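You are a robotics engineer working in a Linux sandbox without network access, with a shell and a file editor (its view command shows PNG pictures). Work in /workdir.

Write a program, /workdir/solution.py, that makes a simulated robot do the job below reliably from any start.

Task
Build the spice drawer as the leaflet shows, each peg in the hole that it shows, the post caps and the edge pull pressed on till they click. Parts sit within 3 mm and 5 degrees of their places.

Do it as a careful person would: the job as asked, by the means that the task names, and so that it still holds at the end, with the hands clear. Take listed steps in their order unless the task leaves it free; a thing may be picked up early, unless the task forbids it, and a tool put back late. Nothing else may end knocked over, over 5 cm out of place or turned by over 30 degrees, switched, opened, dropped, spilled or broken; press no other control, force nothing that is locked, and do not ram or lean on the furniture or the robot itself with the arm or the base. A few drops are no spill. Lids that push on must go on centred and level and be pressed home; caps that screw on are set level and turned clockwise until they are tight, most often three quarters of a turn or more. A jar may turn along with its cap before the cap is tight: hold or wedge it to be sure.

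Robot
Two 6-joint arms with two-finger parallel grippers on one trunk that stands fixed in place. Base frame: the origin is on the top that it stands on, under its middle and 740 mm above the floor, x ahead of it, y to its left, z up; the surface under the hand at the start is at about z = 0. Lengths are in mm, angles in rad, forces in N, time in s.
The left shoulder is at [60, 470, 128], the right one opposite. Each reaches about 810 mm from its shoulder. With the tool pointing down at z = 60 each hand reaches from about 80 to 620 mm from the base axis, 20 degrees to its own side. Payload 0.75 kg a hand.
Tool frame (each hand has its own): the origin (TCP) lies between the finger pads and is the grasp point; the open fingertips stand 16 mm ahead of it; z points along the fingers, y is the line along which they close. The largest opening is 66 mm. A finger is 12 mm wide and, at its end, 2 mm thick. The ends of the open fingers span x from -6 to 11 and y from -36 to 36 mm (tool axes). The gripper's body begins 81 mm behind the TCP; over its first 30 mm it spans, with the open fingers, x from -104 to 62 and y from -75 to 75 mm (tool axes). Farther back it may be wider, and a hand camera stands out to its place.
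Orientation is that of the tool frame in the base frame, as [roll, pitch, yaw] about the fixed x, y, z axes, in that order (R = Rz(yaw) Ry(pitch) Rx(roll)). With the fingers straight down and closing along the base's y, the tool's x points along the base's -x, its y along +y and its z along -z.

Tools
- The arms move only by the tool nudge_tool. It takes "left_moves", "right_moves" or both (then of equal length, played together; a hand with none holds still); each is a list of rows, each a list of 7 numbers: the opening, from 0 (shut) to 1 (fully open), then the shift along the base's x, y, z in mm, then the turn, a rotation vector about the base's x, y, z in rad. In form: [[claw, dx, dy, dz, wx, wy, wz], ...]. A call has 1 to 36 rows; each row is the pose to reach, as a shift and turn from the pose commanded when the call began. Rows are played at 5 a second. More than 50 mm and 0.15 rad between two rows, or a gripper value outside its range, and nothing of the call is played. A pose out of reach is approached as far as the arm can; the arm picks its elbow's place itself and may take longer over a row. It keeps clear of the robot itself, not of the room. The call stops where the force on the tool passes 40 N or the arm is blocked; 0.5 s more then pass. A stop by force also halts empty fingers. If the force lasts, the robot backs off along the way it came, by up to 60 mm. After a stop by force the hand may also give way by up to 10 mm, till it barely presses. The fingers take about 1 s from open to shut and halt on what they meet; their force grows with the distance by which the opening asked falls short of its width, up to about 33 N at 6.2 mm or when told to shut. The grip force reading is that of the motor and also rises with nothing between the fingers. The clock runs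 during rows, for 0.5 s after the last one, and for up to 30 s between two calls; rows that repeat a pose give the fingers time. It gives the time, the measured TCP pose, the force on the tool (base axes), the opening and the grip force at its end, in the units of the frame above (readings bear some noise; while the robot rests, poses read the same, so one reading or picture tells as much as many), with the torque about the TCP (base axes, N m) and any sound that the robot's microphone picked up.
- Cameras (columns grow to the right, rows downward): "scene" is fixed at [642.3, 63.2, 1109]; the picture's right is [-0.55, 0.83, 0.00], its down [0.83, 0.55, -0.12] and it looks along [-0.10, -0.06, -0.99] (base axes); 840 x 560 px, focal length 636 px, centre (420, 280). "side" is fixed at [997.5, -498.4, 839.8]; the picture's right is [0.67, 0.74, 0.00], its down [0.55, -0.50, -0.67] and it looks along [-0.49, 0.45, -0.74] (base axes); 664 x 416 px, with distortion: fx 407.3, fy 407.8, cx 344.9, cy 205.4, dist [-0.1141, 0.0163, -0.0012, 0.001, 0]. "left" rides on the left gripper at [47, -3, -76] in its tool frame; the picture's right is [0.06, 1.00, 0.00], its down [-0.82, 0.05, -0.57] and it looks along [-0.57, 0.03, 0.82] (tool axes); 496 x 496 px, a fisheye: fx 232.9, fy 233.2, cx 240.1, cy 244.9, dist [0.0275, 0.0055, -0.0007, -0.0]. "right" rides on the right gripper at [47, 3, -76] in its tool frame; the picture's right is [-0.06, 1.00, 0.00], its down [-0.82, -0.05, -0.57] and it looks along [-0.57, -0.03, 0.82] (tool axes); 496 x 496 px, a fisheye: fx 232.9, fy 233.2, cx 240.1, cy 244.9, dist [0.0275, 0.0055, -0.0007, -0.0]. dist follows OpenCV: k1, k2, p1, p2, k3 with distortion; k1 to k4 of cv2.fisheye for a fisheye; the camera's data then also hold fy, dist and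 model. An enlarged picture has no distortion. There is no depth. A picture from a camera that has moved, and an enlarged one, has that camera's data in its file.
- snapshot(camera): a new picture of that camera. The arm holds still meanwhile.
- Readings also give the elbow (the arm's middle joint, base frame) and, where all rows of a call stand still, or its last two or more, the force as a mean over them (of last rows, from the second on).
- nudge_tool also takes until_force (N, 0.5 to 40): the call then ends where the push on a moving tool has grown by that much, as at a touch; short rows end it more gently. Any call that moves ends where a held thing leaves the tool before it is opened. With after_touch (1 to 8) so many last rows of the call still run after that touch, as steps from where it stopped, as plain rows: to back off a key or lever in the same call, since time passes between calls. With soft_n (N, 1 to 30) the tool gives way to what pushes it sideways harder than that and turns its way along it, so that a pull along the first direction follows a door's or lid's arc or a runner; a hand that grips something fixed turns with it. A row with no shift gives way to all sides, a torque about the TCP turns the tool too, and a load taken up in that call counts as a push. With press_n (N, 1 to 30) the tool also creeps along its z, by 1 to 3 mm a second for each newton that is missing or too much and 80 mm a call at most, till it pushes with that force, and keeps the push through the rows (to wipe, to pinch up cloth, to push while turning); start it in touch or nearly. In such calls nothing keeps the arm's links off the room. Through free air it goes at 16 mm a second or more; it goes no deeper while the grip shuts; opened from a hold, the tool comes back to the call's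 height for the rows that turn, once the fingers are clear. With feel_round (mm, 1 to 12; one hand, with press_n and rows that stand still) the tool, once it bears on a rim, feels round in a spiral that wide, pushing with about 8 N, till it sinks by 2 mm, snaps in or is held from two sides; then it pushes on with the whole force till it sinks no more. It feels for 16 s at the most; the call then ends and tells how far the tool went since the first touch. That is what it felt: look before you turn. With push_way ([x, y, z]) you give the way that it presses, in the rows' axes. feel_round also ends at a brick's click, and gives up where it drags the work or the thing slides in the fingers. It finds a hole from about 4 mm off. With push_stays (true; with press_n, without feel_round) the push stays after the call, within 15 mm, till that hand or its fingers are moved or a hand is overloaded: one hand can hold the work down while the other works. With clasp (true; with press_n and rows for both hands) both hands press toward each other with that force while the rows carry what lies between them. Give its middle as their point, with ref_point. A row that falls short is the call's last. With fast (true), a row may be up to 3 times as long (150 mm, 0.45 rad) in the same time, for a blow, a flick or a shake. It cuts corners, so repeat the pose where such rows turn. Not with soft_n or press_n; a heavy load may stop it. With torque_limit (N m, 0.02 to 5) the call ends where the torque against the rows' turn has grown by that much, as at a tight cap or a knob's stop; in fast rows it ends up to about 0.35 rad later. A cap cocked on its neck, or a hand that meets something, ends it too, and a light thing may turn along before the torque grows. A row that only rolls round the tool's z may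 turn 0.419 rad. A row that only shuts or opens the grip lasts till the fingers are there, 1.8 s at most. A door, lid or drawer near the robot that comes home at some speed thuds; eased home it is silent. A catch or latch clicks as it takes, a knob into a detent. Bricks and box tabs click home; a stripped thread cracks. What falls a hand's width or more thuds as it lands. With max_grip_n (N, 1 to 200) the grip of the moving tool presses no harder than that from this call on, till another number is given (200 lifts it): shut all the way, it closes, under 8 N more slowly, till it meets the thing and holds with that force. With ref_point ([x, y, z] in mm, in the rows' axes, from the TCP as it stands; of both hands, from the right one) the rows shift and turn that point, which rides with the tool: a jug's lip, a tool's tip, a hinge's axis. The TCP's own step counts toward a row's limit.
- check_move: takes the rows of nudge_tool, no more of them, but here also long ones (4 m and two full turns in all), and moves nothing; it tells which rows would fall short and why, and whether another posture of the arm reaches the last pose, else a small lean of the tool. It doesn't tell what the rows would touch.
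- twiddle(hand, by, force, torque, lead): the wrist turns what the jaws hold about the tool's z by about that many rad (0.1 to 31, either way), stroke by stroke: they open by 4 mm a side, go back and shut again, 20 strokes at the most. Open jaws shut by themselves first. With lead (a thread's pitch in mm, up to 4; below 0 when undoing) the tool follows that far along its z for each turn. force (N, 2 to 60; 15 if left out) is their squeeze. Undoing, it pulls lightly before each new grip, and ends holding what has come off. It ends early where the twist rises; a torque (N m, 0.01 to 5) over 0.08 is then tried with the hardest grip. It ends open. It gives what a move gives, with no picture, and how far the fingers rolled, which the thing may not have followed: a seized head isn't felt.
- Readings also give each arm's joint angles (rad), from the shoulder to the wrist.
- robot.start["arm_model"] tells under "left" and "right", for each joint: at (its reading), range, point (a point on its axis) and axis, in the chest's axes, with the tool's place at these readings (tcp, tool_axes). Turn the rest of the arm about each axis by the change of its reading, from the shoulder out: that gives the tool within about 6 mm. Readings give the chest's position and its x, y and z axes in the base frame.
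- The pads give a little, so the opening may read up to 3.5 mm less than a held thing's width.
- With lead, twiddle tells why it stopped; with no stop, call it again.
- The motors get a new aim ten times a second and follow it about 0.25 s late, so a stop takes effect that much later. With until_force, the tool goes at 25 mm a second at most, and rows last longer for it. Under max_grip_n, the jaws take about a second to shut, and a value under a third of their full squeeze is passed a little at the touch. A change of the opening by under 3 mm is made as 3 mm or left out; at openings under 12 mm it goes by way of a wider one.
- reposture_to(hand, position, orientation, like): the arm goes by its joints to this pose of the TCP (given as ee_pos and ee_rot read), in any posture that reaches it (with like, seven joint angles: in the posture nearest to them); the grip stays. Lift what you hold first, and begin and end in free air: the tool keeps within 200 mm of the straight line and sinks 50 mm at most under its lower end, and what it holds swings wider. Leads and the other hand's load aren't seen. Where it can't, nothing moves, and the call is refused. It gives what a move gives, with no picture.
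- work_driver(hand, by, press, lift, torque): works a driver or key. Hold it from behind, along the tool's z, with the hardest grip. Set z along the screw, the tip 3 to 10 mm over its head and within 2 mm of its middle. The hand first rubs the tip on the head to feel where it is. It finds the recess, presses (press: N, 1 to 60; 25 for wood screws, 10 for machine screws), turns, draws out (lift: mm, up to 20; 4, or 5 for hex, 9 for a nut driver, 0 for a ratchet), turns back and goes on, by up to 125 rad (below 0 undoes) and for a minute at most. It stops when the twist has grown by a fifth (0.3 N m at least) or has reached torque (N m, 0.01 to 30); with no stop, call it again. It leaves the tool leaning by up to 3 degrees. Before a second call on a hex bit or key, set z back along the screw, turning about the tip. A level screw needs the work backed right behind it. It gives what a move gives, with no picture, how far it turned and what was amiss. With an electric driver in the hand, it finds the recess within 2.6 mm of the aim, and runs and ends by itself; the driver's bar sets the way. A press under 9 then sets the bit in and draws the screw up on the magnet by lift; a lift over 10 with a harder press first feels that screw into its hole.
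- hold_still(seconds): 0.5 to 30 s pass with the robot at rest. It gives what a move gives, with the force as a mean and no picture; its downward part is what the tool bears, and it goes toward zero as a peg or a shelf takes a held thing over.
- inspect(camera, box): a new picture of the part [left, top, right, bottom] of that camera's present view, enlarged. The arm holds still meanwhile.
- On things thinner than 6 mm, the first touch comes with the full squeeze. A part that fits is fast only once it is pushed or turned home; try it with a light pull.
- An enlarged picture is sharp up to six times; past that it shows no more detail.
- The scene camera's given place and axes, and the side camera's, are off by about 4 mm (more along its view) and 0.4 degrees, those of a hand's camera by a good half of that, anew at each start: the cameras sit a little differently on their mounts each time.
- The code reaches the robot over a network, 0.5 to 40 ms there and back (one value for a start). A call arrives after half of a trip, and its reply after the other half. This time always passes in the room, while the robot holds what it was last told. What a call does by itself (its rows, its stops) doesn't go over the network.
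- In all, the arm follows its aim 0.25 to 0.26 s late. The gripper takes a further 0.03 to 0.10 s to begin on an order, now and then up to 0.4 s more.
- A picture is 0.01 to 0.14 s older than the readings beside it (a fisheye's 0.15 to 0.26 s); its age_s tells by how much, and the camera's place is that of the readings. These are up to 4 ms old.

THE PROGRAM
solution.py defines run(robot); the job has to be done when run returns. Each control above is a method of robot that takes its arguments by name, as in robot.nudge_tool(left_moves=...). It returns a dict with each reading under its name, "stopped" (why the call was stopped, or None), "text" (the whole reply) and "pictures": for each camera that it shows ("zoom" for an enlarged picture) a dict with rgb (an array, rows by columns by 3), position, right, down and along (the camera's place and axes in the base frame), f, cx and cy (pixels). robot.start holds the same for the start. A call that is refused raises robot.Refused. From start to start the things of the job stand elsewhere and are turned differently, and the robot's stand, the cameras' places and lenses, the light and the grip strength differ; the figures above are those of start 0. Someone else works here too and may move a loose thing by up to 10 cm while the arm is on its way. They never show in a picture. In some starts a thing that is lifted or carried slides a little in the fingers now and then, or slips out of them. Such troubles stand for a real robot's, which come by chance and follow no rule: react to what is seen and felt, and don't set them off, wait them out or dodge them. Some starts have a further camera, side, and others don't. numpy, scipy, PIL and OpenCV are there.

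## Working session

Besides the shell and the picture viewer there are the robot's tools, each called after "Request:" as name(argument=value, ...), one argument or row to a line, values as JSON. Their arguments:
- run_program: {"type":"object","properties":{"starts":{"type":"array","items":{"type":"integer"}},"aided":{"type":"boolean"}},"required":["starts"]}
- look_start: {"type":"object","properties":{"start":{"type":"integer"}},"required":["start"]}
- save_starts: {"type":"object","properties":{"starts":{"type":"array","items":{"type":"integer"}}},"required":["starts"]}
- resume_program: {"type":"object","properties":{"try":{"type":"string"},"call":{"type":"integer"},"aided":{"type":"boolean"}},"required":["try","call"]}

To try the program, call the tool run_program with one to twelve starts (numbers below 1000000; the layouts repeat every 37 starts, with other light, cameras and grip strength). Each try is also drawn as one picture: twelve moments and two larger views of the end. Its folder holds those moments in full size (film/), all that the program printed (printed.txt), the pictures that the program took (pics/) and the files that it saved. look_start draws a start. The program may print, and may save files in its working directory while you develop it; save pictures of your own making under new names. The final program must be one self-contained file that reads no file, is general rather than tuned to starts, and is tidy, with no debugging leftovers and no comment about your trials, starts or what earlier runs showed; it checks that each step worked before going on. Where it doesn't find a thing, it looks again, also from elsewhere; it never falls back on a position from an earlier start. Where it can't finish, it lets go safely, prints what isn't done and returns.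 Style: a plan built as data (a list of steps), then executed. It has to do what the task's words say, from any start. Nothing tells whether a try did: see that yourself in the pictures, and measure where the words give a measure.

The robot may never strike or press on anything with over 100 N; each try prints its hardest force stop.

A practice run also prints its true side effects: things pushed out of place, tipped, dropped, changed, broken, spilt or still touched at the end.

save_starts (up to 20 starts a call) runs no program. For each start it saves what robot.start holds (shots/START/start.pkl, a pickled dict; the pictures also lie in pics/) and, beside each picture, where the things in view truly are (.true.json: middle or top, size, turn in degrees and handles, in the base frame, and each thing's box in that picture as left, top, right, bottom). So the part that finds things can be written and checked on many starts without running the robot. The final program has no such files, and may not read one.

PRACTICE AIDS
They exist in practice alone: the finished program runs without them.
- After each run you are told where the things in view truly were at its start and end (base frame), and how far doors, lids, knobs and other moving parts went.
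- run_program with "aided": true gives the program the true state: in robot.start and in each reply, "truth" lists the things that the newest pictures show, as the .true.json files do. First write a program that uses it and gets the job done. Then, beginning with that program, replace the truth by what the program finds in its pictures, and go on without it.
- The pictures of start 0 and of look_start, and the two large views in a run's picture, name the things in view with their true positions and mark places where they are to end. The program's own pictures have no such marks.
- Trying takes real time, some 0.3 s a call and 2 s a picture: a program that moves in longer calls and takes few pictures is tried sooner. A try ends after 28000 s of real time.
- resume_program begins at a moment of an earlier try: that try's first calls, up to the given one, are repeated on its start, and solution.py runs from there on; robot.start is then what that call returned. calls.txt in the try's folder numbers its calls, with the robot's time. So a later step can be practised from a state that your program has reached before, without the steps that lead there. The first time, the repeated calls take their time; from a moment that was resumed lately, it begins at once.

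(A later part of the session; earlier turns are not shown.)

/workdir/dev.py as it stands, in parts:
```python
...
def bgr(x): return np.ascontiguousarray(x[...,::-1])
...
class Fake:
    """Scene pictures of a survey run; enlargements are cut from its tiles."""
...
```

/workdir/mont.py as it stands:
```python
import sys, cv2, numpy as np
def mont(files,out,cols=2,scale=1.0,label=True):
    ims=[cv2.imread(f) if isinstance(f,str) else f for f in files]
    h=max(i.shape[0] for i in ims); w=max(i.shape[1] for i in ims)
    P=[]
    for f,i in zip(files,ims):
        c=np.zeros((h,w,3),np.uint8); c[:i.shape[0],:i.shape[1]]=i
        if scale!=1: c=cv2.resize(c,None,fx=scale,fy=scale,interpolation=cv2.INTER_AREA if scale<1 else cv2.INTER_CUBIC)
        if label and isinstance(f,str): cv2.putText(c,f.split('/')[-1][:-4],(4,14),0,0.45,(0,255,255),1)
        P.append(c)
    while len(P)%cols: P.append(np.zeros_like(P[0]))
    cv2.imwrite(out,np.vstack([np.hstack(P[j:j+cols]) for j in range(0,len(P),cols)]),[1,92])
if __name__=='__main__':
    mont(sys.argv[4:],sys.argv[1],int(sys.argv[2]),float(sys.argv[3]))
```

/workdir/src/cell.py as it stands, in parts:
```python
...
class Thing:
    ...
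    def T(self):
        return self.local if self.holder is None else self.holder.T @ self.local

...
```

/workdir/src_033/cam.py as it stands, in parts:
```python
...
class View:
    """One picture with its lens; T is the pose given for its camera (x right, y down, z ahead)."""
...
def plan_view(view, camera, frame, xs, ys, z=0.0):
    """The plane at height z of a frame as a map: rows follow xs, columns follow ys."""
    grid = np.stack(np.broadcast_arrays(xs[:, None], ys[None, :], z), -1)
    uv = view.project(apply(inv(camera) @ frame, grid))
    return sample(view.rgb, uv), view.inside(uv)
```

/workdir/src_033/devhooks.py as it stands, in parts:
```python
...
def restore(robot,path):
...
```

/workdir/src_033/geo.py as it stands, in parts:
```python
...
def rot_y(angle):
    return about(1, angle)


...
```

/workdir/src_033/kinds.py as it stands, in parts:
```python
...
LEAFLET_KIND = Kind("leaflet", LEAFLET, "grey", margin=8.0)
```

```bash
cd /workdir && grep -n "def pokes" -A60 src_033/work.py | head -130; grep -n "def plan" -A25 src_033/work.py; cat exp/c1.py | head -50; cat py
```

```text
134:def pokes(point):
135-    """Poses in which shut fingers touch a point from above, with the fingertip that does, and a cost for their lean."""
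136-    heading, pitch, roll = (a.ravel() for a in np.meshgrid(np.arange(-180, 180, 15) * DEG, np.arange(0, 1.25, 0.1), (0, np.pi)))
137-    tools = tool_pose(np.zeros(3), heading, pitch) @ rot_z(roll)
138-    tips = np.c_[-5 * np.sign(tools[:, 2, 0]) * (pitch > 0), 0 * pitch, 16 + 0 * pitch]
139-    return shifted(tools, point - np.einsum("nij,nj->ni", tools[:, :3, :3], tips)), tips, 2 * pitch ** 2 + roll / 10
140-
141-
142-def press(cell, step, part):
143-    """Presses a part down at its crown with shut fingers, harder and harder, till it clicks."""
144-    crown = apply(part.T, step.crown)
145-    tools, tips, lean = pokes(crown)
146-    costs = {hand: access_cost(hand, shifted(tools, UP * 12), 0, 20, 0, cell.obstacles()) + lean for hand in SIDE}
147-    hand = min(SIDE, key=lambda h: costs[h].min())
148-    arm, T, tip = cell.arms[hand], tools[costs[hand].argmin()], tips[costs[hand].argmin()]
149-    log(' press', hand, costs[hand].min(), lean[costs[hand].argmin()])  #dev
150-    cell.park(cell.arms[OTHER[hand]])
151-    arm.grip(0)
152-    cell.travel_near(arm, [shifted(T, UP * height) for height in (45, 30, 20)])
153-    bodies = cell.from_hand(arm, {part: (2, 2, 3, 3, 3, 3)}, [cell.board] + [t for t in cell.things if t.fitted], around(crown, 30))
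154-    cell.believe(bodies, [], arm)
155-    arm.go(shifted(T, UP * 10), speed=6)
156-    for force in (5, 10, 15, 20, 25, 30, 35):
157-        ran = arm.bear([T], force, tip)
158-        log('   press', force, ran, apply(inv(part.T) @ arm.T, tip) - step.crown, np.array(arm.reading('wrist_force')), 'click' in arm.said)  #dev
159-        if "click" in arm.said or not ran:
160-            break
161-    arm.relax()
162-    arm.go(shifted(T, UP * 30), speed=6)
163-    cell.from_hand(arm, {part: (2, 2, 3, 3, 3, 3)}, [cell.board] + [t for t in cell.things if t.fitted], around(crown, 30))  #dev
164-    cell.park(arm)
165-
166-
167-def best_stance(cell, done, ahead):
168-    """The pose, near its present one, in which the drawer leaves the steps ahead best within reach."""
169-    start = cell.board.T
170-    poses = np.array([pose((x, y, 0)) @ start @ rot_z(degrees * DEG) for x in (0, -10, -20, -30) for y in range(-24, 25, 12) for degrees in range(-24, 25, 3)])
171-    others = Blocks.joined([t.kind.shape.blocks.at(t.T) for t in cell.things if t is not cell.board and not t.fitted])
172-    room = np.min([BOTTOM.blocks.at(np.array([blend(start, T, s) for T in poses])).clearance(others) for s in (0.5, 1)], 0)
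173-    cost = 2 * ramp(room, 10, 4) + 100 * (room < 3) + np.array([gap(start, T)[0] / 40 + gap(start, T)[1] for T in poses])
174-    built = [BOTTOM.blocks] + [step.kind.shape.blocks.at(step.place) for step in done]
175-    for step in ahead:
176-        G, width, weakness = step.kind.grips
177-        tools = (shifted(step.place, UP * step.drop) @ step.kind.turns[:, None] @ G).reshape(-1, 4, 4)
178-        width, weakness = np.tile(width, len(step.kind.turns)), np.tile(weakness + step.kind.blindness(), len(step.kind.turns))
179-        some = cell.random.permutation(np.flatnonzero((tools[:, 2, 2] < 0) & (weakness < 4)))[:500]
180-        grips = Grips("", tools[some], width[some], weakness[some] + tightness(tools[some], width[some], RELEASE_SPREAD, Blocks.joined(built))).sample(120)
181-        least = np.min([(reach_cost(hand, poses[:, None] @ grips.G, step.rise) + grips.cost).min(1) for hand in SIDE], 0)
182-        cost += np.minimum(least, 10) ** 2 / 4
183-        built.append(step.kind.shape.blocks.at(step.place))
184-    log('  stance', vec(inv(start) @ poses[cost.argmin()]), cost.min(), room[cost.argmin()])  #dev
185-    return poses[cost.argmin()]
186-
187-
188-def hook(cell, arm, goal):
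189-    """Sets a corner of the shut fingers into the back socket on the arm's side; gives the tool's pose on the board and that fingertip."""
190-    board, socket = cell.board, np.array([-108, 128 * SIDE[arm.hand], 0])
191-    tools, tips, lean = pokes(apply(board.T, socket))
192-    cost = access_cost(arm.hand, shifted(tools, UP * 8), 0, 30, 0, cell.obstacles()) + reach_cost(arm.hand, goal @ inv(board.T) @ tools, 30)
193-    best = np.argmin(cost + np.abs(lean - 0.6) + 0.3 * np.abs(np.sin(2 * np.arctan2(*(inv(board.T) @ tools)[:, :2, 1].T))))
194-    hold, tip = inv(board.T) @ tools[best], tips[best]
232:def plan(holes):
233-    corners = [at(-108, 128, 0, 180), at(-108, -128, 0, -90), at(108, 128, 0, 90), at(108, -128, 0, 0)]
234-    return ([Step(PEG_KIND, at(x, y), push_in, (12,)) for x, y in holes]
235-            + [Step(POST_KIND, corner, push_in, (14,)) for corner in corners]
236-            + [Step(RIBBED_KIND, at(0, -128), slide_in, (80,)),
237-               Step(PLAIN_KIND, at(0, 128), slide_in, (80,)),
238-               Step(FRONT_KIND, at(108, 0, 0, 90), slide_in, (80,)),
239-               Step(BACK_KIND, at(-108, 0, 0, -90), slide_in, (80,)),
240-               Step(LONG_KIND, at(-2.5, 0, 0, 180), slide_in, (70, 52), drop=10)]
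241-            + [Step(SHORT_KIND, at(x, -64, 0, 90), slide_in, (70, 53), drop=10) for x in (-35, 35)]
242-            + [Step(CAP_KIND, shifted(corner, UP * POST_HEIGHT), push_in, (8,), crown=(0, 0, 4)) for corner in corners]
243-            + [Step(PULL_KIND, at(108, 0, NOTCH_HEIGHT), slide_in, (10,), crown=(0, 0, 2.6))])

def cap_on(job):
    arm, ledge = job.arm, job.step.ledges[0]; cell=job.cell
    nose = np.array([0, 0, -ledge])
    arm.go(job.tool(at(0, 0, ledge + 14)), speed=8)
    job.look(nose)
    def tilted(d, aside, height, degrees):
        return shifted(turned_about(SAME, nose, np.cross(UP, d) * degrees * DEG), d * aside + UP * height)
    ds=[unit((x,y,0)) for x in (-1,1) for y in (-1,1)]
    ds.sort(key=lambda d: awkwardness(arm.joints_for(job.tool(tilted(d,0,ledge,9)))))
    for d in ds:
        log('corner',d)
        arm.go(job.tool(tilted(d,5,ledge+7,10)), speed=3); state(job,'near',nose)
        job.bear([tilted(d,5,ledge,10)],nose,1.2); state(job,'down',nose)
        job.bear([tilted(d,-20,ledge,10)],nose,1.2); state(job,'pull',nose)
        job.bear([tilted(d,-20,ledge,0)],nose,1.5); state(job,'level',nose)
        job.bear([tilted(d,0,ledge-3,0)],nose,2); state(job,'back',nose)
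        if job.where(nose)[2]<ledge-2.5: break
    post=min([t for t in cell.things if t.kind is POST_KIND],key=lambda t:norm(t.T[:3,3]-job.part.T[:3,3]))
    def lift():
        arm.relax()
        arm.go(job.tool(at(0,0,7.5)),speed=2); state(job,'lifted',nose)
        b=cell.from_hand(arm,{job.part:HELD,post:(2,2,5,2,2,2)},[cell.board],np.vstack([post.corners,job.part.corners]),[(post,offset_grid(0,0,(7,1),0,0,0))])
        job.bear([at(0,0,2)],nose,2); state(job,'lowered',nose)
    lift()
    for top in (10,20,30,36):
        aside=np.zeros(2)
        for force in list(range(5,top,5))+[top,top]:
            ok=arm.bear([job.tool(at(*aside,2))],force,apply(job.part.local,nose))
            aside-=0.8*job.where(nose)[:2]
            state(job,'force %d %s'%(force,ok),nose)
            if not ok: break
        log(arm.said[-900:])
        job.look(nose)
        lift()

def run(robot):
    try:
        cell,extra=restore(robot,RESUME); steps=plan(extra['holes']); step=steps[15]
        arm=fetch(cell,step); job=Fitting(cell,arm,step)
        cap_on(job); job.let_go()
    except Exception: log(traceback.format_exc())
#!/bin/bash
cd /workdir; PYTHONPATH=/workdir:$PYTHONPATH exec python3 "$@"
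```

View /workdir/start0/pics/000_scene.png

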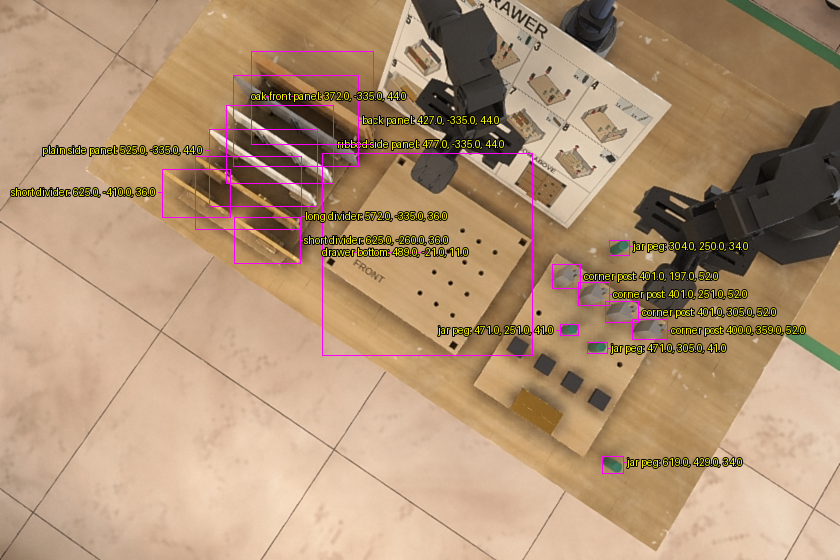

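```bash
cd /workdir && ls -t v | head -40; ls runs | tr '\n' ' '; ls runs/018_start0/pics | head -40
```

```text
a.jpg
a.png
b.jpg
cal5.pkl
c.jpg
cal.pkl
m30.jpg
m24.jpg
m18.jpg
m12.jpg
m6.jpg
m0.jpg
003_start5 004_start5 005_start2 005_start5 006_start2 007_start2 008_start2 009_start2 010_start2 011_start2 012_start2 013_start2 014_start2 015_start2 016_start2 017_start2 018_start0 018_start1 018_start13 018_start20 018_start21 018_start23 018_start29 018_start3 018_start35 018_start36 018_start4 018_start8 019_start6 020_start0 021_start0 021_start5 022_start0 022_start13 022_start5 023_start0 024_start0 025_start0 026_start0 027_start1 027_start2 028_start2 029_start38 029_start39 029_start40 029_start41 030_start39 030_start40 030_start41 031_start41 032_start41 033_start41 000_left.json
000_left.png
000_right.json
000_right.png
000_scene.json
000_scene.png
000_side.json
000_side.png
004_scene.json
004_scene.png
005_zoom.json
005_zoom.png
006_zoom.json
006_zoom.png
007_zoom.json
007_zoom.png
008_zoom.json
008_zoom.png
009_zoom.json
009_zoom.png
010_zoom.json
010_zoom.png
011_zoom.json
011_zoom.png
012_zoom.json
012_zoom.png
013_zoom.json
013_zoom.png
014_zoom.json
014_zoom.png
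015_zoom.json
015_zoom.png
016_zoom.json
016_zoom.png
017_zoom.json
017_zoom.png
018_zoom.json
018_zoom.png
019_zoom.json
019_zoom.png
```

```bash
cd /workdir && cat > /tmp/lf.py <<'E'
from rp import *
from dev import Fake, sheet, bgr
cell,ex=restore(None,'/workdir/runs/024_start0/cp_16.pkl')
F=Fake(0); leaf=[t for t in cell.things if t.kind is LEAFLET_KIND][0]
v=View(dict(F.p,rgb=F.big,f=F.p['f']*F.k,cx=F.p['cx']*F.k,cy=F.p['cy']*F.k))
im=plan_view(v,cell.scene,leaf.T@rot_y(np.pi/2),np.arange(-305,5,.3),np.arange(-215,215,.3))[0]
cv2.imwrite('v/a.jpg',bgr(im))
E
./py /tmp/lf.py
```

```text
(no output)
```

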